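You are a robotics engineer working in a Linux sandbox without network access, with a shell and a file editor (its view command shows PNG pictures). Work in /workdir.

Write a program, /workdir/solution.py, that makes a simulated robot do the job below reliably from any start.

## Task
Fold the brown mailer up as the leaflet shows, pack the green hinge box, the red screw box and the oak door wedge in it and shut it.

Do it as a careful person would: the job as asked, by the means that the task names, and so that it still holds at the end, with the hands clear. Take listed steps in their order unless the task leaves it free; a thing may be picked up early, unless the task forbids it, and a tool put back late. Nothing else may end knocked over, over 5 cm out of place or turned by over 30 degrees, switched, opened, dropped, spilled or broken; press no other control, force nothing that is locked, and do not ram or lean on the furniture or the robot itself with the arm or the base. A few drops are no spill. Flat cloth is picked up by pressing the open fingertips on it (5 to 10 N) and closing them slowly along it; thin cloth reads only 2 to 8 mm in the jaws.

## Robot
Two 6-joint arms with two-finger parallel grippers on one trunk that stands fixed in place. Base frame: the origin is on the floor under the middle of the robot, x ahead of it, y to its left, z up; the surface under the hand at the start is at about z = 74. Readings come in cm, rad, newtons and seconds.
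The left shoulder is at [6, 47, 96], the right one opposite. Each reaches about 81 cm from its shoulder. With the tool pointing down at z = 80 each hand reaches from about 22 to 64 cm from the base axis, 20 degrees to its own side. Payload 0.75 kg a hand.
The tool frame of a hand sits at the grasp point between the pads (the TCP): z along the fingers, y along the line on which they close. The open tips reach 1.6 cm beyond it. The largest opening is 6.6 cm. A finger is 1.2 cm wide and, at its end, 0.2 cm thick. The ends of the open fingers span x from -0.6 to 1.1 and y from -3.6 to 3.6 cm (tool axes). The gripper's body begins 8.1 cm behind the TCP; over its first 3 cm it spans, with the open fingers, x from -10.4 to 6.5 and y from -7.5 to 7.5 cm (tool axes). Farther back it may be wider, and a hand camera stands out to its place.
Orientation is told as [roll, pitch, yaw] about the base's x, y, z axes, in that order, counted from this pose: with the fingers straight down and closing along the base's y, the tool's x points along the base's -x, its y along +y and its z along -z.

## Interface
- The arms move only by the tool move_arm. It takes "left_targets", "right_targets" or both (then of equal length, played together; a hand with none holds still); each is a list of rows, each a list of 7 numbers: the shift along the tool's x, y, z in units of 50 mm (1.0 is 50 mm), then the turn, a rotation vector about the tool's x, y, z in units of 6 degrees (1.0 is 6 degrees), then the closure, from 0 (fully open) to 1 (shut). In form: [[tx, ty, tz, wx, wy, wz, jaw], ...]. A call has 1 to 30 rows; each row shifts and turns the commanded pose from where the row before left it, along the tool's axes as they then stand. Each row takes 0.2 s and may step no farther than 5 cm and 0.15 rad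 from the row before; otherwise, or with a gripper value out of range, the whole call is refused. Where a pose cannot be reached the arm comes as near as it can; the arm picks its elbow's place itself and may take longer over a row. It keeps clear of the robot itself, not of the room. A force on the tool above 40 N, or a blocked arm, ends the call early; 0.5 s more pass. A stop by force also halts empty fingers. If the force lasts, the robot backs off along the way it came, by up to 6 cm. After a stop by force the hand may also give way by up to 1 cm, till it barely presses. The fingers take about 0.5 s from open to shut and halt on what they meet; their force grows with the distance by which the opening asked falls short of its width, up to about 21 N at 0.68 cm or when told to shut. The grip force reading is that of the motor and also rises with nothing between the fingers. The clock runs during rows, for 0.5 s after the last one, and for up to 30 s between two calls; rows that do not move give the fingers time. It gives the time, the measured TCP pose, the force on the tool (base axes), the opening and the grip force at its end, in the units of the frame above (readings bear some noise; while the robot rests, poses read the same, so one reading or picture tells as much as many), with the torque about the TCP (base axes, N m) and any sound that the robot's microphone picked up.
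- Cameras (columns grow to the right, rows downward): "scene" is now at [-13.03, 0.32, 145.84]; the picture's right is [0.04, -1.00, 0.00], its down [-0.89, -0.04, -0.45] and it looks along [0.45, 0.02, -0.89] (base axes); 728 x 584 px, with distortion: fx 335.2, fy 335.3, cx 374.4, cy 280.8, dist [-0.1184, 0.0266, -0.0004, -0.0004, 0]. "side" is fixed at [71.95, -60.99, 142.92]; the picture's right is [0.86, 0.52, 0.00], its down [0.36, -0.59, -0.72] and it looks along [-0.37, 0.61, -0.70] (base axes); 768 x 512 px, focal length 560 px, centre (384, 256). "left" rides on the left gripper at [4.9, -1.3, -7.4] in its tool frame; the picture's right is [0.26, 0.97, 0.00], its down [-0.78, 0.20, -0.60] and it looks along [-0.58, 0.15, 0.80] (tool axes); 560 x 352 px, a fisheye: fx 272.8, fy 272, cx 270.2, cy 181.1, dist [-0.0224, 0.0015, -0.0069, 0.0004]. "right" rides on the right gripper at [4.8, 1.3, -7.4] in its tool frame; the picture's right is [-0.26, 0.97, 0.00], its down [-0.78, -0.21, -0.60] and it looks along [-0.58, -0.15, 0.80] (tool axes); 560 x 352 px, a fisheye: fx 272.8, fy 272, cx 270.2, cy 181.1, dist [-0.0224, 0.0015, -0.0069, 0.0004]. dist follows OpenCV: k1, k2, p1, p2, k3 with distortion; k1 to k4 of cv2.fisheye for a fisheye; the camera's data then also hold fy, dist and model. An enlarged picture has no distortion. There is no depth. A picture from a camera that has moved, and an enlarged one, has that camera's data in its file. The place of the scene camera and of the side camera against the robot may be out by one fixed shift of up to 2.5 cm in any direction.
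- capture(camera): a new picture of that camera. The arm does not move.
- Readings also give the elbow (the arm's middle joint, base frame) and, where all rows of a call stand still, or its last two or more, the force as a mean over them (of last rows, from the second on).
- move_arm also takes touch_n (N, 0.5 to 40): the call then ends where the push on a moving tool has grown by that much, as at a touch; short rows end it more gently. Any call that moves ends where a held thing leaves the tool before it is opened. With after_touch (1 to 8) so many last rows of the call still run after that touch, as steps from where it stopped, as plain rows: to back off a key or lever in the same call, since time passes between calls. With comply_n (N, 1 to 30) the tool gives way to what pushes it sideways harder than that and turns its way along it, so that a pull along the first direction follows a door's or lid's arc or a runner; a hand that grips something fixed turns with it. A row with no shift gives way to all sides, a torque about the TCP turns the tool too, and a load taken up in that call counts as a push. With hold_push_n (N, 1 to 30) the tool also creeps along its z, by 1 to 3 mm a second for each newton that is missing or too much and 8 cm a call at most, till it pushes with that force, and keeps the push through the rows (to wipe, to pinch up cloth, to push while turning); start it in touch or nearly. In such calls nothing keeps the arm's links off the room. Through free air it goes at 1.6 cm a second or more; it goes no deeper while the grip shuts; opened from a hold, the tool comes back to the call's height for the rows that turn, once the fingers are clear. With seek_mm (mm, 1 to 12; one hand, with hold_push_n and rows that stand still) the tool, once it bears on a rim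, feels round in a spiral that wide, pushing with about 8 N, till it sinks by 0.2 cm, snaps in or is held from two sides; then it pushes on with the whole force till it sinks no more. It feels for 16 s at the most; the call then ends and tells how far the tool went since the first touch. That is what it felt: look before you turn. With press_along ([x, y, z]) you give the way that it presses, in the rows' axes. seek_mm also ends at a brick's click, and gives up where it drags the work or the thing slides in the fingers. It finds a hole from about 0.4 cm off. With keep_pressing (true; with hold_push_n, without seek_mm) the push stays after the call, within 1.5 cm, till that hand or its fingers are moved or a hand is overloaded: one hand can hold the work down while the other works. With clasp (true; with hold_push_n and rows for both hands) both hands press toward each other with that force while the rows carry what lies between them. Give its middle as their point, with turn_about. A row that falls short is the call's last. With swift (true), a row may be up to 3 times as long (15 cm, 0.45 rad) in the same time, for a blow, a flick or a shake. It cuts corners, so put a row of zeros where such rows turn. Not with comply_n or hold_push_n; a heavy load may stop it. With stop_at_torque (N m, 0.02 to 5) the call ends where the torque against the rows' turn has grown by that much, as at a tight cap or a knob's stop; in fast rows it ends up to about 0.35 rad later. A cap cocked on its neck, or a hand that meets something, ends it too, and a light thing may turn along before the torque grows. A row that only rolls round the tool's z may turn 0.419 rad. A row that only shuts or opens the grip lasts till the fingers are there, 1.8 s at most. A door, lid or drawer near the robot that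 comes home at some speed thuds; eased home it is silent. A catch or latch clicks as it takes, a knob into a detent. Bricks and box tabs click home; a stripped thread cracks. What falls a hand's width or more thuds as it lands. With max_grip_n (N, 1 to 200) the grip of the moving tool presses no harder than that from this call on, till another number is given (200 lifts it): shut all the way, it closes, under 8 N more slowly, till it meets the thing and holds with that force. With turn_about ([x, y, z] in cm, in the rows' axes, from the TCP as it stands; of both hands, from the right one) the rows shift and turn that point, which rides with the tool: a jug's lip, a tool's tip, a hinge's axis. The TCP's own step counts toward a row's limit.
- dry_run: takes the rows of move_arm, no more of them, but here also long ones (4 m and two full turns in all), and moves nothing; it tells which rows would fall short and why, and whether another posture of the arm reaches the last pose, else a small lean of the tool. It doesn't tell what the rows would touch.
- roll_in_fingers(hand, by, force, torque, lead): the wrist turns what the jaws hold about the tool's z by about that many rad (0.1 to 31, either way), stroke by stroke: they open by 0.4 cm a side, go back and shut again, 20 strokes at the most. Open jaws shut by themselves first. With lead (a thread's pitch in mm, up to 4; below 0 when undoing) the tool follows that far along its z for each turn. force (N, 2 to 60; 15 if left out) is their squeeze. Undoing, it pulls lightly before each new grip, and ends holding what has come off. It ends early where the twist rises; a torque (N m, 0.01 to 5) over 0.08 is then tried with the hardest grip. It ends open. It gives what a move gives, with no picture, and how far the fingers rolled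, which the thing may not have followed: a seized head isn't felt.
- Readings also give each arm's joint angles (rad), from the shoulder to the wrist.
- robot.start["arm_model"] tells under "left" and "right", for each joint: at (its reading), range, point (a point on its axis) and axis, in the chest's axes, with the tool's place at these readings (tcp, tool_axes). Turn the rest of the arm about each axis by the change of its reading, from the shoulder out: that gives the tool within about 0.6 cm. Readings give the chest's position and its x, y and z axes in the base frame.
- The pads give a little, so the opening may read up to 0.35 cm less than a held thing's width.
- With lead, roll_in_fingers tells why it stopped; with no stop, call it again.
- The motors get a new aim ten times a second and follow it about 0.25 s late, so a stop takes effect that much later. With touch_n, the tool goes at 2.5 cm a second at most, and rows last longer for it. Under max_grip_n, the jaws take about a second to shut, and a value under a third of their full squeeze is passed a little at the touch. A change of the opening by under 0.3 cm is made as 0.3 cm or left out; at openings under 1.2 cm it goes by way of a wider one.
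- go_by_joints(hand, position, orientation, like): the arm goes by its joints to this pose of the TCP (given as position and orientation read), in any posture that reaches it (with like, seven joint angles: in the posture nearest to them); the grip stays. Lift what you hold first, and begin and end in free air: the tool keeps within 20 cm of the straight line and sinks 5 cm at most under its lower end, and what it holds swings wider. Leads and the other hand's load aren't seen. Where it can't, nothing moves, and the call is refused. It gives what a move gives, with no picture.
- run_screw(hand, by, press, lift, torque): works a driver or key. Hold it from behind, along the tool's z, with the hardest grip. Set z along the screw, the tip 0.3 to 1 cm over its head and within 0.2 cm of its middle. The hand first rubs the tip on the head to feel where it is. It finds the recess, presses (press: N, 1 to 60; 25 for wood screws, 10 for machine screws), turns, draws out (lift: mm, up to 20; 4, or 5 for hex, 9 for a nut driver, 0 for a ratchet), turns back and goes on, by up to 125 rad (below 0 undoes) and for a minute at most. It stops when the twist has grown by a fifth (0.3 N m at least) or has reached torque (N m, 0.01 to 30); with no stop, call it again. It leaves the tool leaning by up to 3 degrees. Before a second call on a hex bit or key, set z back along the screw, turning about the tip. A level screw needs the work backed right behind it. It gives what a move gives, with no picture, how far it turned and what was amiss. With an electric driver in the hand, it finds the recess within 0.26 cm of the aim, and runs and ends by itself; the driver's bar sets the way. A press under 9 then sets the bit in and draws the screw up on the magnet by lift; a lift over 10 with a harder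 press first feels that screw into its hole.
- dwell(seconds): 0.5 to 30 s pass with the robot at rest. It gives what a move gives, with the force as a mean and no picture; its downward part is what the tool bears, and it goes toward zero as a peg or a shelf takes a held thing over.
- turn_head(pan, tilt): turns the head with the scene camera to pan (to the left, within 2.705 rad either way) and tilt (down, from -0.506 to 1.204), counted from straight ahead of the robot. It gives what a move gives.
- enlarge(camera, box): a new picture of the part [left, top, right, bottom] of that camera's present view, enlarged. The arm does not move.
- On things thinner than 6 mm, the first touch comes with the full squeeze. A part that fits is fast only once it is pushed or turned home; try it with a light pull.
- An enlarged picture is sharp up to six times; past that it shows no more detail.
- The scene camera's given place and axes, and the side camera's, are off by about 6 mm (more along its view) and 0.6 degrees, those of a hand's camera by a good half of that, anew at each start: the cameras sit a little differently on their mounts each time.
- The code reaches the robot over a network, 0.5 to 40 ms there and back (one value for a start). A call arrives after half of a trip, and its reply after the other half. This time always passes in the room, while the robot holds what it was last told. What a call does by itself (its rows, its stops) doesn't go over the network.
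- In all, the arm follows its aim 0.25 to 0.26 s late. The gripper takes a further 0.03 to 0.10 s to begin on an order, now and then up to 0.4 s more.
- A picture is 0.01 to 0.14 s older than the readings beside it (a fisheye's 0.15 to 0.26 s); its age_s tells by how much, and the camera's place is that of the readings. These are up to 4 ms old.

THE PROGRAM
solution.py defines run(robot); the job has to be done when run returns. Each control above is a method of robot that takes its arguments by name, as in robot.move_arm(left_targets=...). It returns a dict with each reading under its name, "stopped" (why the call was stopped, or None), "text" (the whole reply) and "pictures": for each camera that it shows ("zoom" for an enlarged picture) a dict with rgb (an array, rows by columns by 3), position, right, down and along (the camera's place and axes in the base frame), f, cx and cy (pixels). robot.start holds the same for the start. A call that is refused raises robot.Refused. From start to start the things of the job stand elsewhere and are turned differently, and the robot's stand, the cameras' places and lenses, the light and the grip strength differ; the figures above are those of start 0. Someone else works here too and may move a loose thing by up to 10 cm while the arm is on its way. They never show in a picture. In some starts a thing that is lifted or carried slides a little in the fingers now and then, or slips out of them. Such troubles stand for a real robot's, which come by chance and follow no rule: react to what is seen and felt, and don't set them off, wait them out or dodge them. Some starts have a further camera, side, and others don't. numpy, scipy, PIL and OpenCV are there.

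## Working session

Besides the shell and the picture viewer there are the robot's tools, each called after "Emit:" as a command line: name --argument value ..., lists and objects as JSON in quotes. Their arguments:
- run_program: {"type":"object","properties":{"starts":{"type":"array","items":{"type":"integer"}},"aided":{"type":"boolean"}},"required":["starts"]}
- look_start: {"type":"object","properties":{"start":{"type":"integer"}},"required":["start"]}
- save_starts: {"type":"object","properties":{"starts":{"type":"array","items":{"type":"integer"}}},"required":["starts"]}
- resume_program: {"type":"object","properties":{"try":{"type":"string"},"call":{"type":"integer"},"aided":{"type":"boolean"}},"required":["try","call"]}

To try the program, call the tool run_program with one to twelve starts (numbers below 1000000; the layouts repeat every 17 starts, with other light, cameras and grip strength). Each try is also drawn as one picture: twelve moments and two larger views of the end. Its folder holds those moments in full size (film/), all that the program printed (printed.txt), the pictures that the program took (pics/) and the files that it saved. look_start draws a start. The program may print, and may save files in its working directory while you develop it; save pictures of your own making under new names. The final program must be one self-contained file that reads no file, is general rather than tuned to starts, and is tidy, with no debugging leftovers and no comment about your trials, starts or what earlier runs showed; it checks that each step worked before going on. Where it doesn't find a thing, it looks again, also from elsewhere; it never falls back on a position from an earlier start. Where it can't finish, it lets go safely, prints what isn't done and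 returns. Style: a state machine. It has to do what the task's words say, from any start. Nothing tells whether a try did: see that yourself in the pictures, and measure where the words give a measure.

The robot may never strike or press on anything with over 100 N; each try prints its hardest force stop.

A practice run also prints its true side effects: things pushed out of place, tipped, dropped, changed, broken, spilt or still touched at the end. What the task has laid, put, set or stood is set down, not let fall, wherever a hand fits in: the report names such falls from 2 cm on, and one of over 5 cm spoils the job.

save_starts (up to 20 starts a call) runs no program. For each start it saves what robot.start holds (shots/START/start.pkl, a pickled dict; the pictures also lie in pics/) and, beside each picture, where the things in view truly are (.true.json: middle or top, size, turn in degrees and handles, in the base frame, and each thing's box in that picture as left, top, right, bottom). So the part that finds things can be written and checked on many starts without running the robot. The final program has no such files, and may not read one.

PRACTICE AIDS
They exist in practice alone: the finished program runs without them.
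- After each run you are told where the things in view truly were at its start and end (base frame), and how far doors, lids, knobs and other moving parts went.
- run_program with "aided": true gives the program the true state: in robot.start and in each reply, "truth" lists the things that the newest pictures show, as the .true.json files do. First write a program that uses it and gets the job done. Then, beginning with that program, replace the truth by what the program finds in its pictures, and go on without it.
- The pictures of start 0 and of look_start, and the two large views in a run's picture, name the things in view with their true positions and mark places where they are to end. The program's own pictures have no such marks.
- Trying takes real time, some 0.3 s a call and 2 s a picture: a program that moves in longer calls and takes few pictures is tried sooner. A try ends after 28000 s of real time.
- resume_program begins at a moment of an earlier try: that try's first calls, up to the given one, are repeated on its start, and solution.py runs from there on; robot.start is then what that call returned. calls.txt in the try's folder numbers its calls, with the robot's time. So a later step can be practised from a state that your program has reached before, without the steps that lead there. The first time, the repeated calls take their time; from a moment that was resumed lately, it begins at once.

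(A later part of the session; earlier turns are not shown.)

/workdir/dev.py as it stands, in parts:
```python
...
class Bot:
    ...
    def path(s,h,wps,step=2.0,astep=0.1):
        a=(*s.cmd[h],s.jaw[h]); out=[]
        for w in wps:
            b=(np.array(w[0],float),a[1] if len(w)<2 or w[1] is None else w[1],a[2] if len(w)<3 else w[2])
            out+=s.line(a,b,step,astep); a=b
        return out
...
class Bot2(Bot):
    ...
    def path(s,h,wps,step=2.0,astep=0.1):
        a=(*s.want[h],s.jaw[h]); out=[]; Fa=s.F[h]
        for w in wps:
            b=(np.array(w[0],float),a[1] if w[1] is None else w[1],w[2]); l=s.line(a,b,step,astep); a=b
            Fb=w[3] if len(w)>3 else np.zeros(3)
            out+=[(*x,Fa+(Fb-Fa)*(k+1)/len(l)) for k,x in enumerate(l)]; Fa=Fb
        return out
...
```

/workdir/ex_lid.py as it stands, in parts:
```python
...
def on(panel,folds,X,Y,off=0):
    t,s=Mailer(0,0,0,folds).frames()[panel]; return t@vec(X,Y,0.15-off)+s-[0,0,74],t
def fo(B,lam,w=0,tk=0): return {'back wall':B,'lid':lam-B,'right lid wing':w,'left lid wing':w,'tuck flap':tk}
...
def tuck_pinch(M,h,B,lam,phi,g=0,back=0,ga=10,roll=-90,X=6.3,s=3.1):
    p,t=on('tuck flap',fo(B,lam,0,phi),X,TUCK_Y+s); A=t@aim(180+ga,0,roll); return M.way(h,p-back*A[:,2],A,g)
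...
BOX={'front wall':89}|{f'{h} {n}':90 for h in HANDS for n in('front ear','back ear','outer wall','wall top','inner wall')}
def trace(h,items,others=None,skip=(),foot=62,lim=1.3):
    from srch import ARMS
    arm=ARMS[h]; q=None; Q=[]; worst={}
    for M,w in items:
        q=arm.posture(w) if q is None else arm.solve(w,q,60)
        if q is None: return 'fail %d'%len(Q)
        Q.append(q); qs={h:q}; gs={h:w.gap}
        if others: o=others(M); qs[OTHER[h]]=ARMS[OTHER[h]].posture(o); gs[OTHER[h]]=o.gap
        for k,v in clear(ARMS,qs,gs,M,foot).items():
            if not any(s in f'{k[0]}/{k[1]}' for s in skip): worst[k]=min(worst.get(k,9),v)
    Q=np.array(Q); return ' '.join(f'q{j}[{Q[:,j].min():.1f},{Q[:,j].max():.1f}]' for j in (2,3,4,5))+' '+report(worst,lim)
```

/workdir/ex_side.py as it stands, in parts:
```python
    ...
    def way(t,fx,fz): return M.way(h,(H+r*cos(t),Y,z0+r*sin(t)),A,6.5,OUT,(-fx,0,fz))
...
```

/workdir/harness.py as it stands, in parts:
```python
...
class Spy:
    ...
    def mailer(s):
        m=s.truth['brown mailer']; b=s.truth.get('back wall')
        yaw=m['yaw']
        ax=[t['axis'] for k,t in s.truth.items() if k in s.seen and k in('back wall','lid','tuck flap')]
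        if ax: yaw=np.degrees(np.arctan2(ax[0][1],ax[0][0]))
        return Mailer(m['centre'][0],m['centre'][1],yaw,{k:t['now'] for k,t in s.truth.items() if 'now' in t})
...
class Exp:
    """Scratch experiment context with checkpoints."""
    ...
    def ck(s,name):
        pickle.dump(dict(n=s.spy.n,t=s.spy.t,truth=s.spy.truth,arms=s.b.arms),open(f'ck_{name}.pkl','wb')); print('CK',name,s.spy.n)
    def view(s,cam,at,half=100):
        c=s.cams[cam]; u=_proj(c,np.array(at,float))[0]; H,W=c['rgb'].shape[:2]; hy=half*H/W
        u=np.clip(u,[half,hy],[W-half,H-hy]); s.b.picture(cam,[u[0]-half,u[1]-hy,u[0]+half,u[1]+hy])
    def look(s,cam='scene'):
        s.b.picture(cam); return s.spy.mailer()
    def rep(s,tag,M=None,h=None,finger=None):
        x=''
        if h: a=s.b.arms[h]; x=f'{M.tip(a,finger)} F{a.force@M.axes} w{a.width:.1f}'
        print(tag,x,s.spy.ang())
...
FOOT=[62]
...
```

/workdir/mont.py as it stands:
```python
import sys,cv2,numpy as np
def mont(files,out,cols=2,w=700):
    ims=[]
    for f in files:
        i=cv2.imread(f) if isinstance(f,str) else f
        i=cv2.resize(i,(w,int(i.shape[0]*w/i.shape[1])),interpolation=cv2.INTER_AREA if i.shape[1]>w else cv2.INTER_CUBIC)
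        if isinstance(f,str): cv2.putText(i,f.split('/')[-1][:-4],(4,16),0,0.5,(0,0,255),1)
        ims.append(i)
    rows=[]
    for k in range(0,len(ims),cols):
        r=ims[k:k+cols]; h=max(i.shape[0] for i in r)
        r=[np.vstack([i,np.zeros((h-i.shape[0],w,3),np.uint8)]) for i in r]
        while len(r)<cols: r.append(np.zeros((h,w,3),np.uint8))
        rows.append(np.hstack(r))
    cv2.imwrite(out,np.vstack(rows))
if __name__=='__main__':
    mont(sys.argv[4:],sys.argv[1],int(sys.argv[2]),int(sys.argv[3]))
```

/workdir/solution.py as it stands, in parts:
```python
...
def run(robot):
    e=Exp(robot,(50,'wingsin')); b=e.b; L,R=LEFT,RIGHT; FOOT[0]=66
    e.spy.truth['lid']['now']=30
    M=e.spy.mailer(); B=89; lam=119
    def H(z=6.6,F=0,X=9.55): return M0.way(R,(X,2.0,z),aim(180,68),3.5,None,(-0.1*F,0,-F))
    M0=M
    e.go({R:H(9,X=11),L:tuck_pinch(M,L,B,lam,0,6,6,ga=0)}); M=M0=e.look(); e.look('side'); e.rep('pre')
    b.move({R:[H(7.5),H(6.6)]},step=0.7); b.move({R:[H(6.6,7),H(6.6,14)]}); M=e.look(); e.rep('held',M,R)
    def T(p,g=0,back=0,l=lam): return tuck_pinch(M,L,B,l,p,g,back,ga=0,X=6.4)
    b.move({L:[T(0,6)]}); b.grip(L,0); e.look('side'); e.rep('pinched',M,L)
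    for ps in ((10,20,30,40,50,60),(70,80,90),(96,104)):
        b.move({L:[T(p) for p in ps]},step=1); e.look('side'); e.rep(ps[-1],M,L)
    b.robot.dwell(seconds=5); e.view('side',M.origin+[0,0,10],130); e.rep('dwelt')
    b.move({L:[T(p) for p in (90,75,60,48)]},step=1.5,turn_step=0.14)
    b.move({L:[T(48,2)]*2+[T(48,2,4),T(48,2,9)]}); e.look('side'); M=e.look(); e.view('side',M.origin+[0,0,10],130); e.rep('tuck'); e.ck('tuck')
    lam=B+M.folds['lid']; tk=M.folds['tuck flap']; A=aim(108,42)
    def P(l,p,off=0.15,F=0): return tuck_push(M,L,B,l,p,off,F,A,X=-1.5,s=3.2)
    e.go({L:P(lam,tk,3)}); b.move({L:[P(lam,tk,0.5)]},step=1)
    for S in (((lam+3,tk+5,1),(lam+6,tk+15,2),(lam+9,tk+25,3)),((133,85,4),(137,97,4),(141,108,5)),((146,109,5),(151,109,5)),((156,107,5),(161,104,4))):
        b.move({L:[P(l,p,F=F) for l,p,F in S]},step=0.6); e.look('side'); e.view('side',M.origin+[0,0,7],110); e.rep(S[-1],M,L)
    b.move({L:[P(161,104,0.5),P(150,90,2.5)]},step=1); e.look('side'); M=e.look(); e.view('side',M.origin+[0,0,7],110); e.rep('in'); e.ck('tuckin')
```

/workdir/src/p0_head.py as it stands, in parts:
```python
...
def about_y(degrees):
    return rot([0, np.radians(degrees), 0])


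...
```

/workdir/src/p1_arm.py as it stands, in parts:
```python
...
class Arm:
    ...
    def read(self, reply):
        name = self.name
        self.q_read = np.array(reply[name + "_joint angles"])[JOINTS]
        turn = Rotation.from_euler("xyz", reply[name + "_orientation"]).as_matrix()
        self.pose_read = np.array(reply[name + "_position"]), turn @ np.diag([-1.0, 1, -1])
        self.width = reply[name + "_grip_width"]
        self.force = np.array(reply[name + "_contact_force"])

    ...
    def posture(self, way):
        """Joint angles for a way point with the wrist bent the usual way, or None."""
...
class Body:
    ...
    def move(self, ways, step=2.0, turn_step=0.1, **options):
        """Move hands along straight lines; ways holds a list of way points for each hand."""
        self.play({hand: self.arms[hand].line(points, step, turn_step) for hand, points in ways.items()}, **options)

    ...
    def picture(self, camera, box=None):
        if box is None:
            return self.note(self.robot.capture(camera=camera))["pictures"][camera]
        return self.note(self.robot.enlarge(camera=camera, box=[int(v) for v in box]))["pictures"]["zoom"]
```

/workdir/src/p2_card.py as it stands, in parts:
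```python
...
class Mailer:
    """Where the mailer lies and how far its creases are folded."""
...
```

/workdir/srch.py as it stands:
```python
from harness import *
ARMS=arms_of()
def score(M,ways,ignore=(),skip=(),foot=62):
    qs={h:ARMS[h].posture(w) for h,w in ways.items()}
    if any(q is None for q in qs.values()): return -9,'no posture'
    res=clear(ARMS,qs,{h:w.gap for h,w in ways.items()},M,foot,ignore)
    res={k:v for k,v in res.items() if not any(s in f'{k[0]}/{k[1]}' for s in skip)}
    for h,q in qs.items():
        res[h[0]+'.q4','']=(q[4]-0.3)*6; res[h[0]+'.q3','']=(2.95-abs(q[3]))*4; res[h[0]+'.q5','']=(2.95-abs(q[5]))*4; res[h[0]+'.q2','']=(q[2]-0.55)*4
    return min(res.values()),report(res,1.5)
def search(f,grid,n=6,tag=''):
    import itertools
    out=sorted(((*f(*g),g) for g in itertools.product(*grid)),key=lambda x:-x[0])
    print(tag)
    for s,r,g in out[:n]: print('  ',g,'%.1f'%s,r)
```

View /workdir/v/c.png

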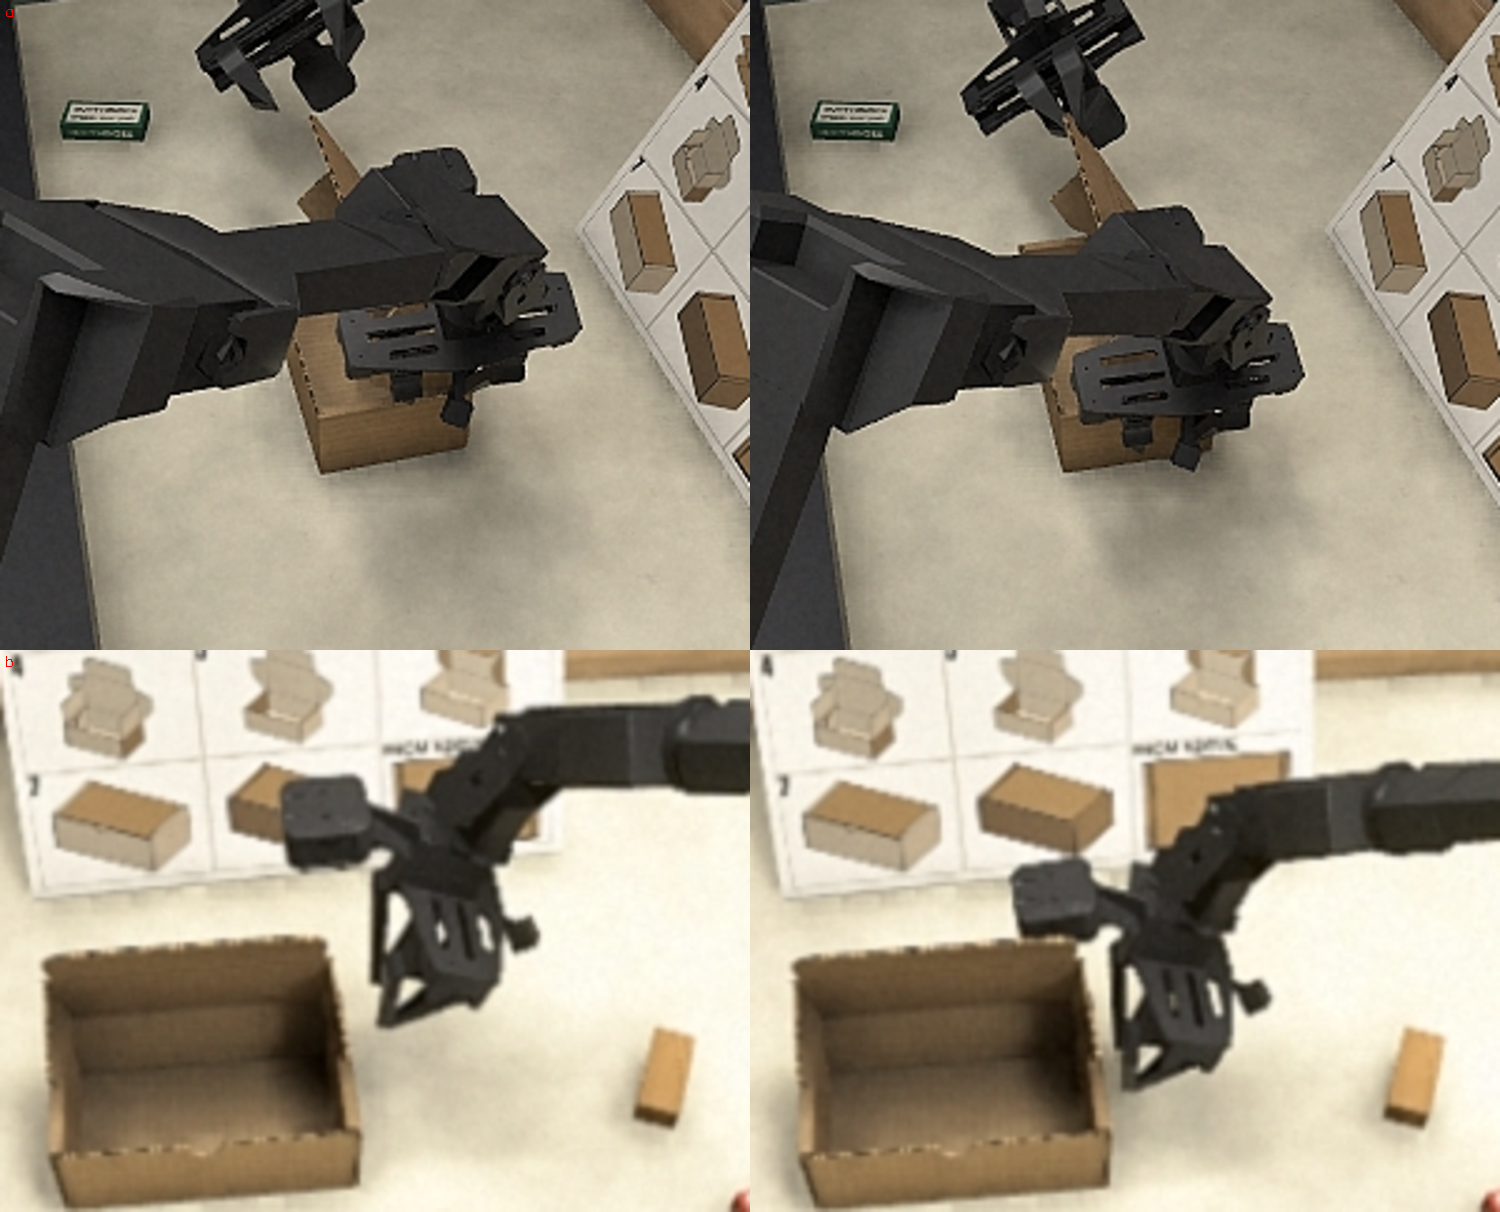

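```bash
cd /workdir; python3 - <<'E'
s=open('solution.py').read()
s=s.replace("def H(z=6.6,F=0,X=9.55): return M0.way(R,(X,2.0,z),aim(180,68),3.5,None,(-0.1*F,0,-F))","def H(z=6.6,F=0,X=8.8): return M0.way(R,(X,2.3,z),aim(180,72),3.5,None,(-0.12*F,0,-F))")
s=s.replace("    b.move({R:[H(7.5),H(6.6)]},step=0.7); b.move({R:[H(6.6,7),H(6.6,14)]}); M=e.look(); e.rep('held',M,R)\n",
"""    for z,F in ((7.6,0),(6.7,0),(6.7,5),(6.7,14)):
        b.move({R:[H(z,F)]},step=0.7); M=e.look(); e.rep('hold',M,R)
    b.picture(R)
    if M.tip(b.arms[R])[2]<6: return
""")
s=s.replace("H(9,X=11)","H(8,X=11.5)")
s=s.replace("e.look('side'); e.rep(ps[-1],M,L)\n","e.look('side'); e.rep(ps[-1],M,L)\n        if e.spy.truth['brown mailer']['tilt']>15: return\n")
open('solution.py','w').write(s)
E
```

```text
(no output)
```

Emit:
resume_program --try "050_start6" --call 334 --aided true

```text
start 6: the program ran to its end; ended at 533 s after 48 calls; force stops 0; side effects: hp mailer right roll is still touched; hp mailer right dust is still touched; picture: runs/052_start6/film.png
truly, at the start (base frame, cm): brown mailer middle [32.4, -5.9, 74.1], turned -98.0 degrees; green hinge box middle [24.9, 40.8, 74.9], turned -17.0 degrees; brown mailer inside top [32.8, -5.9, 74.3], turned -98.0 degrees; red screw box middle [28.6, -34.8, 74.9], turned -167.0 degrees; oak door wedge middle [42.0, -30.8, 74.9], turned 155.0 degrees; brown mailer right back ear middle [39.4, -18.7, 74.1], turned to 0.0 degrees (shut 90.0, open 0.0); brown mailer right lid wing middle [48.3, -18.9, 74.1], turned to 0.0 degrees (shut 90.0, open 0.0); brown mailer right wall top middle [30.2, -22.0, 74.1], turned to 0.0 degrees (shut 90.0, open 0.0); brown mailer left outer wall middle [34.1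, 6.7, 74.1], turned to -0.0 degrees (shut 90.0, open 0.0); brown mailer right inner wall middle [29.7, -25.4, 74.1], turned to 0.0 degrees (shut 90.0, open 0.0); brown mailer left wall top middle [34.6, 10.2, 74.1], turned to 0.0 degrees (shut 90.0, open 0.0); brown mailer right outer wall middle [30.7, -18.5, 74.1], turned to -0.0 degrees (shut 90.0, open 0.0); brown mailer left inner wall middle [35.0, 13.6, 74.1], turned to 0.0 degrees (shut 90.0, open 0.0); brown mailer left back ear middle [42.6, 4.6, 74.1], turned to 0.0 degrees (shut 90.0, open 0.0); brown mailer left front ear middle [25.4, 6.9, 74.1], turned to -0.0 degrees (shut 90.0, open 0.0); brown mailer back wall middle [41.1, -7.1, 74.1], turned to -0.0 degrees (shut 90.0, open 0.0)
truly, at the end (base frame, cm): brown mailer middle [41.1, 1.8, 74.1], turned -92.0 degrees; green hinge box middle [24.9, 40.8, 74.9], turned -17.0 degrees; red screw box middle [28.6, -34.8, 74.9], turned -167.0 degrees; oak door wedge middle [42.0, -30.8, 74.9], turned 155.0 degrees; brown mailer right lid wing middle [42.0, -7.0, 84.4], turned to 81.5 degrees (shut 90.0, open 0.0); brown mailer right wall top middle [40.9, -7.5, 80.4], turned to 92.1 degrees (shut 90.0, open 0.0); brown mailer right outer wall middle [40.9, -7.8, 77.3], turned to 89.6 degrees (shut 90.0, open 0.0); brown mailer right inner wall middle [40.9, -7.1, 77.3], turned to 87.2 degrees (shut 90.0, open 0.0); brown mailer tuck flap middle [39.1, 1.8, 90.5], turned to 57.7 degrees (shut 90.0, open 0.0); brown mailer front wall middle [35.4, 1.9, 77.3], turned to 89.5 degrees (shut 90.0, open 0.0); brown mailer lid middle [44.3, 1.7, 85.4], turned to 26.7 degrees (shut 90.0, open 0.0); brown mailer back wall middle [46.8, 1.6, 77.3], turned to 89.9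 degrees (shut 90.0, open 0.0); brown mailer left lid wing middle [42.5, 10.5, 84.4], turned to 82.9 degrees (shut 90.0, open 0.0); brown mailer left front ear middle [38.2, 11.1, 77.2], turned to 89.5 degrees (shut 90.0, open 0.0); brown mailer left wall top middle [41.4, 11.1, 80.5], turned to 87.4 degrees (shut 90.0, open 0.0); brown mailer left inner wall middle [41.4, 10.7, 77.4], turned to 91.9 degrees (shut 90.0, open 0.0)
truly, parts that move: brown mailer right back ear turns from 90 (shut) to 0 (open) degrees: 0 at the start, 0 to 0 on the way, 0 at the end; brown mailer right lid wing turns from 90 (shut) to 0 (open) degrees: 0 at the start, 0 to 84.3 on the way, 81.5 at the end; brown mailer right wall top turns from 90 (shut) to 0 (open) degrees: 0 at the start, 0 to 92.1 on the way, 92.1 at the end; brown mailer left outer wall turns from 90 (shut) to 0 (open) degrees: -0 at the start, -0 to 89.5 on the way, 89.5 at the end; brown mailer right inner wall turns from 90 (shut) to 0 (open) degrees: 0 at the start, 0 to 87.3 on the way, 87.2 at the end; brown mailer left wall top turns from 90 (shut) to 0 (open) degrees: 0 at the start, 0 to 87.4 on the way, 87.4 at the end; brown mailer right outer wall turns from 90 (shut) to 0 (open) degrees: -0 at the start, -0 to 89.6 on the way, 89.6 at the end; brown mailer left inner wall turns from 90 (shut) to 0 (open) degrees: 0 at the start, 0 to 91.9 on the way, 91.9 at the end
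pre  B=91 F=89 lI~92 lT=87 lW=85 lid=28 rI=87 rT=92 rW=83 |[41.0, 1.5, 74.1] -90 t0
hold [9.01 2.76 7.67] F[ 5.16 -5.34  0.8 ] w3.5 B=91 F=89 lI~92 lT=87 lW=85 lid=27 rI=87 rT=92 rW=83 |[41.0, 1.6, 74.2] -91 t0
hold [9.2  2.82 6.81] F[-0.01  0.7   1.2 ] w3.5 B=91 F=89 lI~92 lT=87 lW=84 lid=27 rI=87 rT=92 rW=83 |[41.0, 1.9, 74.1] -91 t0
hold [9.37 2.54 6.42] F[ 1.41 -0.68  7.  ] w3.5 B=91 F=89 lI~92 lT=87 lW=84 lid=27 rI=87 rT=92 rW=83 |[41.0, 1.9, 74.2] -91 t0
hold [9.34 2.57 6.47] F[-0.23  2.3  18.2 ] w3.5 B=91 F=89 lI~92 lT=87 lW=84 lid=27 rI=87 rT=92 rW=83 |[41.0, 1.9, 74.2] -91 t0
pinched [ 6.15 -0.97 18.86] F[-2.66 -3.53  0.7 ] w0.2 B=91 F=89 lI=92 lT=87 lW=84 lid=26 rI=87 rT=92 rW=82 |[41.0, 1.8, 74.2] -91 t0
60 [ 6.12 -3.1  16.18] F[-2.5  -0.03  2.9 ] w0.2 B=91 F~89 TK=58 lI=92 lT=87 lW=85 lid=29 rI=87 rT=92 rW=84 |[41.0, 1.8, 74.2] -91 t1
90 [ 6.1  -2.48 14.77] F[-4.43 -6.25  5.  ] w0.2 B~91 F~89 TK=89 lI=92 lT=87 lW=85 lid=29 rI=87 rT=92 rW=83 |[41.0, 1.8, 74.3] -91 t1
104 [ 6.16 -2.26 14.  ] F[-6.39 -9.48  6.  ] w0.2 B~91 F~89 TK=98 lI=92 lT=87 lW=85 lid=30 rI=87 rT=92 rW=84 |[41.1, 1.8, 74.2] -91 t0
dwelt  B~91 F~89 TK=98 lI=92 lT=87 lW=86 lid=31 rI=87 rT=92 rW=84 |[41.2, 1.8, 74.2] -92 t0
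tuck  B=90 F=90 TK=48 lI~92 lT=87 lW=83 lid=27 rI=87 rT=92 rW=82 |[41.1, 1.8, 74.1] -91 t0
CK tuck 363
(124.7, 72.6, 3) [-1.21 -3.33 14.34] F[1.37 1.04 4.  ] w0.0 B=90 F=90 TK=91 lI~92 lT=87 lW=84 lid=27 rI=87 rT=92 rW=82 |[41.1, 1.8, 74.1] -92 t0
(141, 108, 5) [-0.53 -2.78 10.17] F[-0.98 -0.73  2.5 ] w0.0 B=90 F=90 TK=58 lI~92 lT=87 lW=83 lid=27 rI=87 rT=92 rW=82 |[41.1, 1.8, 74.1] -92 t0
(151, 109, 5) [-0.61 -2.93  8.69] F[0.78 0.62 2.1 ] w0.0 B=90 F=90 TK=58 lI~92 lT=87 lW=83 lid=27 rI=87 rT=92 rW=82 |[41.1, 1.8, 74.1] -92 t0
(161, 104, 4) [-0.74 -3.72  6.9 ] F[ 0.01 -0.5   1.1 ] w0.0 B~90 F=90 TK=58 lI=92 lT=87 lW=83 lid=27 rI=87 rT=92 rW=82 |[41.1, 1.8, 74.1] -92 t0
in  B=90 F=90 TK=58 lI=92 lT=87 lW=83 lid=27 rI=87 rT=92 rW=82 |[41.1, 1.8, 74.1] -92 t0
CK tuckin 382
```

```bash
cd /workdir; python3 mont.py v/a.png 3 520 $(ls runs/052*/pics/*zoom.png|tail -7|head -4) $(ls runs/052*/pics/*right.png|tail -1) $(ls runs/052*/pics/*zoom.png|tail -1)
```

```text
(no output)
```

View /workdir/v/a.png

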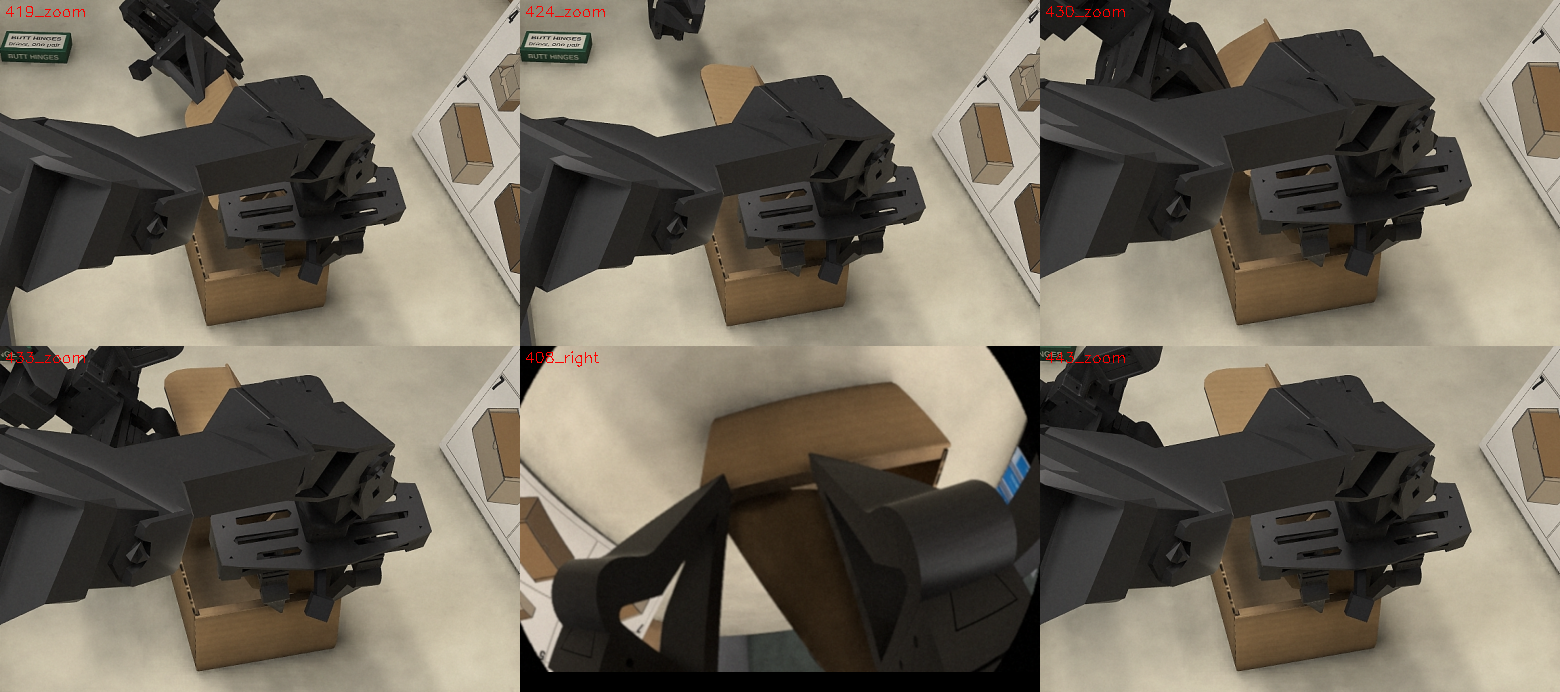

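```bash
cd /workdir
cat >> ex_lid.py <<'E'
def vgrip(M,h,B,lam,phi,pitch,s=3.2,more=0,F=0,X=0,roll=90,up=0):
    Lo,t=on('tuck flap',fo(B,lam,0,phi),X,TUCK_Y+s,0.15); C,tl=on('lid',fo(B,lam),X,TUCK_Y,0.15)
    d=vec(0,sin(pitch),cos(pitch)); g=(C-Lo)@tl[:,2]/(d@tl[:,2]); A=aim(90,pitch,roll)
    return M.way(h,Lo+g*d-up*A[:,2],A,min(6.5,g+more),(0,1,0),F*t[:,2])
def backer(M,h,back=0,z=3.5,lean=20,pitch=78,F=0):
    return M.way(h,(0,6.4+back,z),about_y(lean)@aim(-90,pitch,180),6.5,None,(0,-F,0))
E
cat > t3.py <<'E'
from ex_lid import *
import itertools
from srch import ARMS
T=((128,48,92),(136,65,88),(140,90,78),(143,114,68),(152,114,62),(162,110,58))
for x in (34,41):
  for roll,lean,pb in itertools.product((90,-90),(0,25),(78,68)):
    it=[(M,vgrip(M,LEFT,89,l,p,pi,roll=roll)) for l,p,pi in T for M in [Mailer(x,0,-90,BOX|fo(89,l,88,p))]]
    print(x,roll,lean,pb,trace(LEFT,it,lambda M:backer(M,RIGHT,lean=lean,pitch=pb),('r.finger/B',),lim=2.5),ARMS[RIGHT].posture(backer(it[0][0],RIGHT,lean=lean,pitch=pb)))
print([w.gap for _,w in it])
E
python3 t3.py
```

```text
Traceback (most recent call last):
  File "/workdir/t3.py", line 8, in <module>
    print(x,roll,lean,pb,trace(LEFT,it,lambda M:backer(M,RIGHT,lean=lean,pitch=pb),('r.finger/B',),lim=2.5),ARMS[RIGHT].posture(backer(it[0][0],RIGHT,lean=lean,pitch=pb)))
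                         ~~~~~^^^^^^^^^^^^^^^^^^^^^^^^^^^^^^^^^^^^^^^^^^^^^^^^^^^^^^^^^^^^^^^^^^^^^^^^^^^^^
  File "/workdir/ex_lid.py", line 22, in trace
    for k,v in clear(ARMS,qs,gs,M,foot).items():
               ~~~~~^^^^^^^^^^^^^^^^^^^
  File "/workdir/harness.py", line 72, in clear
    res={}; pts={h:arm_pts(arms[h],qs[h],gaps[h]) for h in qs}
                   ~~~~~~~^^^^^^^^^^^^^^^^^^^^^^^
  File "/workdir/harness.py", line 59, in arm_pts
    p,R,Jm,P=arm.chain(q); out={k:v@R.T+p for k,v in grip_pts(arm.name,gap).items()}
             ~~~~~~~~~^^^
  File "/workdir/src/p1_arm.py", line 58, in chain
    for axis, point, angle in zip(self.axes, self.points, q - self.q_zero):
                                                          ~~^~~~~~~~~~~~~
TypeError: unsupported operand type(s) for -: 'NoneType' and 'float'
```

```bash
cd /workdir; python3 - <<'E'
s=open('ex_lid.py').read()
s=s.replace("def backer(M,h,back=0,z=3.5,lean=20,pitch=78,F=0):\n    return M.way(h,(0,6.4+back,z)","def backer(M,h,back=0,z=3.5,lean=20,pitch=78,F=0,X=2.5):\n    return M.way(h,(X,6.4+back,z)")
s=s.replace("gs[OTHER[h]]=o.gap\n","gs[OTHER[h]]=o.gap\n        if any(v is None for v in qs.values()): return 'other fails'\n")
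open('ex_lid.py','w').write(s)
E
cat > t3.py <<'E'
from ex_lid import *
import itertools
from srch import ARMS
T=((128,48,92),(136,65,88),(140,90,78),(143,114,68),(152,114,62),(162,110,58))
for x in (34,41):
  for roll,lean,pb in itertools.product((90,-90),(15,30),(80,70)):
    it=[(M,vgrip(M,LEFT,89,l,p,pi,roll=roll,X=-1)) for l,p,pi in T for M in [Mailer(x,0,-90,BOX|fo(89,l,88,p))]]
    print(x,roll,lean,pb,trace(LEFT,it,lambda M:backer(M,RIGHT,lean=lean,pitch=pb),('r.finger/B',),lim=2.5),ARMS[RIGHT].posture(backer(it[0][0],RIGHT,lean=lean,pitch=pb)))
print([w.gap for _,w in it])
E
python3 t3.py
```

```text
34 90 15 80 fail 4 [0.8  0.89 1.09 0.34 1.12 0.63]
34 90 15 70 fail 4 [0.75 1.03 0.85 0.43 1.37 0.59]
34 90 30 80 fail 4 [0.73 0.81 1.33 0.67 0.89 0.27]
34 90 30 70 fail 4 [0.69 0.93 1.13 0.69 1.15 0.28]
34 -90 15 80 q2[0.9,1.4] q3[-0.7,0.0] q4[1.0,1.5] q5[-0.5,0.1] r.finger/lid=0.0 r.finger/rW=0.2 r.finger/rI=0.3 r.finger/rT=0.3 r.finger/rBE=0.4 r.cube/lid=0.5 r.finger/rO=0.6 l.finger/TK=1.2 l.finger/lid=1.3 l.d405/right arm=1.3 l.finger/F=1.6 l.finger/right arm=1.6 l.tip/right arm=1.7 [0.8  0.89 1.09 0.34 1.12 0.63]
34 -90 15 70 q2[0.9,1.4] q3[-0.7,0.0] q4[1.0,1.5] q5[-0.5,0.1] r.finger/lid=0.4 r.finger/rW=0.8 r.finger/rBE=0.9 r.finger/rO=1.0 r.finger/rI=1.1 r.finger/rT=1.1 l.finger/TK=1.2 l.finger/lid=1.3 l.finger/F=1.6 r.cube/lid=2.2 [0.75 1.03 0.85 0.43 1.37 0.59]
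34 -90 30 80 q2[0.9,1.4] q3[-0.7,0.0] q4[1.0,1.5] q5[-0.5,0.1] r.cube/lid=-0.1 r.finger/rBE=-0.1 r.finger/lid=0.1 r.finger/rW=0.1 r.finger/rO=0.1 r.finger/rI=0.3 r.finger/rT=0.3 r.cube/rW=1.0 l.finger/TK=1.2 l.finger/lid=1.3 l.finger/F=1.6 r.rail/lid=2.4 r.rail/rW=2.4 [0.73 0.81 1.33 0.67 0.89 0.27]
34 -90 30 70 q2[0.9,1.4] q3[-0.7,0.0] q4[1.0,1.5] q5[-0.5,0.1] r.finger/rBE=0.7 r.finger/rO=0.7 r.finger/lid=0.7 r.finger/rW=0.8 r.finger/rI=1.0 r.finger/rT=1.0 l.finger/TK=1.2 l.finger/lid=1.3 r.cube/lid=1.6 l.finger/F=1.6 r.cube/rW=1.9 [0.69 0.93 1.13 0.69 1.15 0.28]
41 90 15 80 fail 5 [0.71 1.17 0.54 0.32 1.4  0.64]
41 90 15 70 other fails None
41 90 30 80 fail 5 [0.64 1.01 0.94 0.6  1.09 0.34]
41 90 30 70 other fails None
41 -90 15 80 q2[0.4,1.2] q3[-0.6,0.0] q4[1.0,1.7] q5[-0.6,-0.1] r.finger/lid=0.0 r.finger/rW=0.2 r.finger/rI=0.3 r.finger/rT=0.3 r.finger/rBE=0.4 r.cube/lid=0.5 r.finger/rO=0.6 l.d405/right arm=0.8 l.finger/TK=1.2 l.finger/lid=1.3 l.finger/F=1.6 l.finger/right arm=1.6 l.tip/right arm=1.7 [0.71 1.17 0.54 0.32 1.4  0.64]
41 -90 15 70 other fails None
41 -90 30 80 q2[0.4,1.2] q3[-0.6,0.0] q4[1.0,1.7] q5[-0.6,-0.1] r.cube/lid=-0.1 r.finger/rBE=-0.1 r.finger/lid=0.1 r.finger/rW=0.1 r.finger/rO=0.1 r.finger/rI=0.3 r.finger/rT=0.3 r.cube/rW=1.0 l.finger/TK=1.2 l.finger/lid=1.3 l.finger/F=1.6 r.rail/lid=2.4 r.rail/rW=2.4 [0.64 1.01 0.94 0.6  1.09 0.34]
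41 -90 30 70 other fails None
[np.float64(3.1691292488062177), np.float64(4.152129741535293), np.float64(4.251211020493139), np.float64(3.6566443427675295), np.float64(3.7807164170591268), np.float64(4.188163541727383)]
```

```bash
cd /workdir; cat > solution.py <<'E'
import sys; sys.path.insert(0,'/workdir')
from ex_side import *
from ex_lid import *
def run(robot):
    e=Exp(robot,(52,'tuck')); b=e.b; L,R=LEFT,RIGHT; FOOT[0]=66
    M=e.spy.mailer(); B=90; lam=117
    def H(z=6.6,F=0,X=8.8): return M.way(R,(X,2.3,z),aim(180,72),3.5,None,(-0.12*F,0,-F))
    b.move({R:[H(6.6,X=9.3),H(8,X=10),H(9,X=14)]},step=1); e.look('side'); M=e.look(); e.rep('free')
    def V(l,p,pi,more=0,F=0,up=0): return vgrip(M,L,B,l,p,pi,more=more,F=F,X=1,roll=-90,up=up)
    e.go({R:M.way(R,(25,-8,18),aim(180,60),0),L:V(120,48,96,0.5,up=3)}); M=e.look(); e.ck('free')
    for S in (((122,48,95,0.3,0),(128,50,93,0,0),(134,58,90,0,1)),((137,72,85,0,2),(140,90,78,0,3)),((142,103,72,0,4),(143,116,68,0,4)),((148,116,65,0,4),(153,116,62,0,4)),((158,114,60,0,4),(163,110,58,0,3))):
        b.move({L:[V(*s) for s in S]},step=0.6); e.look('side'); e.view('side',M.origin+[0,0,8],110); e.rep(S[-1],M,L,(0,-1,0))
    e.ck('tuckin')
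    b.move({L:[V(163,110,58,2.3),V(163,110,58,2.3),V(163,110,58,2.3,up=5)]},step=1); e.look('side'); M=e.look(); e.view('side',M.origin+[0,0,7],110); e.rep('in')
E
```

```text
(no output)
```

Emit:
resume_program --try "052_start6" --call 363 --aided true

```text
start 6: the program ran to its end; ended at 536 s after 24 calls; force stops 0; side effects: none; picture: runs/053_start6/film.png
truly, at the start (base frame, cm): brown mailer middle [32.4, -5.9, 74.1], turned -98.0 degrees; green hinge box middle [24.9, 40.8, 74.9], turned -17.0 degrees; brown mailer inside top [32.8, -5.9, 74.3], turned -98.0 degrees; red screw box middle [28.6, -34.8, 74.9], turned -167.0 degrees; oak door wedge middle [42.0, -30.8, 74.9], turned 155.0 degrees; brown mailer right back ear middle [39.4, -18.7, 74.1], turned to 0.0 degrees (shut 90.0, open 0.0); brown mailer right lid wing middle [48.3, -18.9, 74.1], turned to 0.0 degrees (shut 90.0, open 0.0); brown mailer right wall top middle [30.2, -22.0, 74.1], turned to 0.0 degrees (shut 90.0, open 0.0); brown mailer left outer wall middle [34.1, 6.7, 74.1], turned to -0.0 degrees (shut 90.0, open 0.0); brown mailer right inner wall middle [29.7, -25.4, 74.1], turned to 0.0 degrees (shut 90.0, open 0.0); brown mailer left wall top middle [34.6, 10.2, 74.1], turned to 0.0 degrees (shut 90.0, open 0.0); brown mailer right outer wall middle [30.7, -18.5, 74.1], turned to -0.0 degrees (shut 90.0, open 0.0); brown mailer left inner wall middle [35.0, 13.6, 74.1], turned to 0.0 degrees (shut 90.0, open 0.0); brown mailer left back ear middle [42.6, 4.6, 74.1], turned to 0.0 degrees (shut 90.0, open 0.0); brown mailer left front ear middle [25.4, 6.9, 74.1], turned to -0.0 degrees (shut 90.0, open 0.0); brown mailer back wall middle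 [41.1, -7.1, 74.1], turned to -0.0 degrees (shut 90.0, open 0.0)
truly, at the end (base frame, cm): brown mailer middle [47.7, 1.6, 74.1], turned -96.0 degrees; green hinge box middle [24.9, 40.8, 74.9], turned -17.0 degrees; brown mailer inside top [48.0, 1.6, 74.3], turned -96.0 degrees; red screw box middle [28.6, -34.8, 74.9], turned -167.0 degrees; oak door wedge middle [42.0, -30.8, 74.9], turned 155.0 degrees; brown mailer tuck flap middle [41.5, 2.3, 85.5], turned to 56.6 degrees (shut 90.0, open 0.0); brown mailer front wall middle [42.0, 2.2, 77.3], turned to 89.5 degrees (shut 90.0, open 0.0); brown mailer lid middle [48.6, 1.5, 83.5], turned to 54.6 degrees (shut 90.0, open 0.0); brown mailer left lid wing middle [48.2, 10.2, 81.6], turned to 88.2 degrees (shut 90.0, open 0.0); brown mailer right lid wing middle [46.4, -6.8, 81.6], turned to 88.2 degrees (shut 90.0, open 0.0); brown mailer left front ear middle [45.5, 11.2, 77.2], turned to 89.5 degrees (shut 90.0, open 0.0); brown mailer left wall top middle [48.6, 10.9, 80.5], turned to 87.4 degrees (shut 90.0, open 0.0); brown mailer right wall top middle [46.7, -7.6, 80.4], turned to 93.7 degrees (shut 90.0, open 0.0); brown mailer left inner wall middle [48.6, 10.5, 77.4], turned to 91.9 degrees (shut 90.0, open 0.0); brown mailer right inner wall middle [46.7, -7.2, 77.3], turned to 85.7 degrees (shut 90.0, open 0.0); brown mailer left outer wall middle [48.7, 11.2, 77.3], turned to 89.6 degrees (shut 90.0, open 0.0)
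truly, parts that move: brown mailer right back ear turns from 90 (shut) to 0 (open) degrees: 0 at the start, 0 to 0 on the way, 0 at the end; brown mailer right lid wing turns from 90 (shut) to 0 (open) degrees: 0 at the start, 0 to 88.6 on the way, 88.2 at the end; brown mailer right wall top turns from 90 (shut) to 0 (open) degrees: 0 at the start, 0 to 93.7 on the way, 93.7 at the end; brown mailer left outer wall turns from 90 (shut) to 0 (open) degrees: -0 at the start, -0 to 89.6 on the way, 89.6 at the end; brown mailer right inner wall turns from 90 (shut) to 0 (open) degrees: 0 at the start, 0 to 87.3 on the way, 85.7 at the end; brown mailer left wall top turns from 90 (shut) to 0 (open) degrees: 0 at the start, 0 to 87.4 on the way, 87.4 at the end; brown mailer right outer wall turns from 90 (shut) to 0 (open) degrees: -0 at the start, -0 to 89.6 on the way, 89.5 at the end; brown mailer left inner wall turns from 90 (shut) to 0 (open) degrees: 0 at the start, 0 to 91.9 on the way, 91.9 at the end
free  B~90 F~90 TK~48 lI=92 lT=87 lW=83 lid=27 rI=87 rT=92 rW=81 |[41.2, 1.8, 74.1] -92 t0
CK free 368
(134, 58, 90, 0, 1) [ 0.77 -5.15 14.57] F[2.28 0.77 4.2 ] w3.9 B=90 F=90 TK=63 lI=92 lT=87 lW=88 lid=41 rI~87 rT=94 rW=88 |[42.2, 1.5, 74.1] -92 t0
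(140, 90, 78, 0, 3) [ 1.4  -4.23 11.19] F[6.29 3.7  0.6 ] w4.3 B~90 F=90 TK=62 lI=92 lT=87 lW=88 lid=56 rI~87 rT=94 rW=88 |[45.4, 1.9, 74.1] -94 t0
(143, 116, 68, 0, 4) [ 1.49 -2.53 10.29] F[4.7  3.35 0.2 ] w3.6 B~90 F=90 TK=61 lI=92 lT=87 lW=88 lid=58 rI~87 rT=94 rW=88 |[46.6, 1.9, 74.1] -95 t0
(153, 116, 62, 0, 4) [ 1.55 -2.91  8.76] F[4.93 2.36 0.8 ] w3.9 B~90 F=90 TK=61 lI=92 lT=87 lW=88 lid=63 rI~87 rT=94 rW=88 |[46.8, 1.9, 74.1] -96 t0
(163, 110, 58, 0, 3) [ 1.42 -3.58  6.85] F[-1.78 -0.56  3.4 ] w4.3 B~90 F=90 TK=60 lI=92 lT=87 lW=89 lid=70 rI~87 rT=94 rW=89 |[47.0, 1.8, 74.1] -96 t0
CK tuckin 383
in  B~90 F=90 TK=57 lI=92 lT=87 lW=88 lid=55 rI=86 rT=94 rW=88 |[47.7, 1.6, 74.1] -96 t0
```

```bash
cd /workdir
cat >> ex_lid.py <<'E'
def backer2(M,h,back=0,z=4.5,az=208,pitch=35,F=0,X=0):
    return M.way(h,(X,6.25+back,z),aim(az,pitch,90),0,None,(0,-F,0))
def wing_pinch(M,h,B,lam,phi,g=0,back=0,ga=78,out=0,F=0,v=7.2):
    p,t=on('right lid wing',fo(B,lam,phi),WING_X+2.8,LID_Y+v,out); A=t@aim(180+ga,0,90); return M.way(h,p-back*A[:,2],A,g,None,(0,0,-F))
E
cat > t3.py <<'E'
from ex_lid import *
import itertools
from srch import ARMS
T=((138,48,88),(139,65,85),(140,90,75),(143,114,65),(152,114,60),(162,110,55))
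for x in (34,41):
  for az,pb in itertools.product((200,210),(30,45)):
    it=[(M,vgrip(M,LEFT,89,l,p,pi,roll=-90,X=0.5)) for l,p,pi in T for M in [Mailer(x,0,-90,BOX|fo(89,l,88,p))]]
    print(x,az,pb,trace(LEFT,it,lambda M:backer2(M,RIGHT,az=az,pitch=pb),lim=1.6),ARMS[RIGHT].posture(backer2(it[0][0],RIGHT,az=az,pitch=pb)))
  for ga in (75,80):
    path=[(89,p) for p in (0,15,30,45,60,75,90)]+[(l,90) for l in (100,110,120,130,140,150)]
    print(x,ga,trace(LEFT,[(M,wing_pinch(M,LEFT,89,l,p,ga=ga)) for l,p in path for M in [Mailer(x,0,-90,BOX|fo(89,l,p))]],skip=('finger/lW',)))
  print(trace(LEFT,[(M,tuck_pinch(M,LEFT,89,138,p,ga=0)) for p in range(0,101,10) for M in [Mailer(x,0,-90,BOX|fo(89,138,88,p))]]))
E
python3 t3.py
```

```text
34 200 30 q2[1.2,1.5] q3[-0.7,-0.0] q4[1.0,1.3] q5[-0.5,0.2] r.finger/lid=-0.1 r.finger/B=-0.1 r.cube/rW=0.2 r.cube/lid=0.2 r.finger/rW=1.0 l.finger/lid=1.2 l.finger/TK=1.3 r.finger/rBE=1.4 r.finger/rI=1.4 r.finger/rT=1.5 l.finger/F=1.6 [ 0.63  0.93  1.36  1.31  1.04 -0.58]
34 200 45 q2[1.2,1.5] q3[-0.7,-0.0] q4[1.0,1.3] q5[-0.5,0.2] r.finger/B=-0.1 r.finger/lid=0.0 r.cube/lid=0.6 r.cube/rW=1.0 l.finger/lid=1.2 l.finger/TK=1.3 l.finger/F=1.6 r.finger/rW=1.6 [ 0.69  0.86  1.32  0.98  0.93 -0.27]
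34 210 30 q2[1.2,1.5] q3[-0.7,-0.0] q4[1.0,1.3] q5[-0.5,0.2] r.finger/lid=0.2 r.finger/B=0.2 r.cube/lid=1.0 r.cube/rW=1.0 l.finger/lid=1.2 l.finger/TK=1.3 l.finger/F=1.6 [ 0.62  1.03  1.15  1.17  1.21 -0.51]
34 210 45 q2[1.2,1.5] q3[-0.7,-0.0] q4[1.0,1.3] q5[-0.5,0.2] r.finger/lid=0.1 r.finger/B=0.2 l.finger/lid=1.2 l.finger/TK=1.3 r.cube/lid=1.6 l.finger/F=1.6 r.cube/rW=1.6 [ 0.68  0.95  1.15  0.9   1.11 -0.29]
34 75 q2[1.5,1.9] q3[-1.6,0.2] q4[0.9,1.3] q5[-1.0,2.6] l.motor/deck=0.5 l.finger/lT=0.7 l.finger/lO=0.7 l.finger/lI=0.7 l.finger/F=0.8 l.finger/lFE=1.1
34 80 q2[1.4,1.9] q3[-1.5,0.2] q4[0.9,1.2] q5[-0.9,2.6] l.finger/lT=0.9 l.finger/lO=0.9 l.finger/lI=0.9 l.finger/F=1.1 l.finger/TK=1.2 l.finger/lFE=1.3
q2[2.2,2.3] q3[2.2,2.3] q4[1.4,1.4] q5[-2.4,-0.6] l.finger/lW=-0.1 l.finger/TK=0.4
41 200 30 q2[0.9,1.4] q3[-0.7,-0.0] q4[0.9,1.4] q5[-0.6,0.0] r.finger/lid=-0.1 r.finger/B=-0.1 r.cube/rW=0.2 r.cube/lid=0.2 r.finger/rW=1.0 l.finger/lid=1.2 l.finger/TK=1.3 r.finger/rBE=1.4 r.finger/rI=1.4 r.finger/rT=1.5 l.finger/F=1.6 [ 0.55  1.13  0.94  1.17  1.17 -0.36]
41 200 45 q2[0.9,1.4] q3[-0.7,-0.0] q4[0.9,1.4] q5[-0.6,0.0] r.finger/B=-0.1 r.finger/lid=0.0 r.cube/lid=0.6 r.cube/rW=1.0 l.finger/lid=1.2 l.finger/TK=1.3 l.finger/F=1.6 r.finger/rW=1.6 [ 0.61  1.07  0.9   0.87  1.11 -0.12]
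41 210 30 other fails None
41 210 45 other fails None
41 75 q2[1.2,1.8] q3[-1.7,0.2] q4[0.8,1.2] q5[-1.0,2.6] l.finger/lT=0.7 l.finger/lO=0.7 l.finger/lI=0.7 l.finger/F=0.8 l.finger/lFE=1.1
41 80 q2[1.2,1.8] q3[-1.6,0.2] q4[0.8,1.2] q5[-1.0,2.5] l.finger/lT=0.9 l.finger/lO=0.9 l.finger/lI=0.9 l.finger/F=1.1 l.finger/TK=1.2 l.finger/lFE=1.3
q2[2.0,2.1] q3[2.1,2.1] q4[1.3,1.4] q5[-2.3,-0.4] l.finger/lW=-0.1 l.finger/TK=0.4
```

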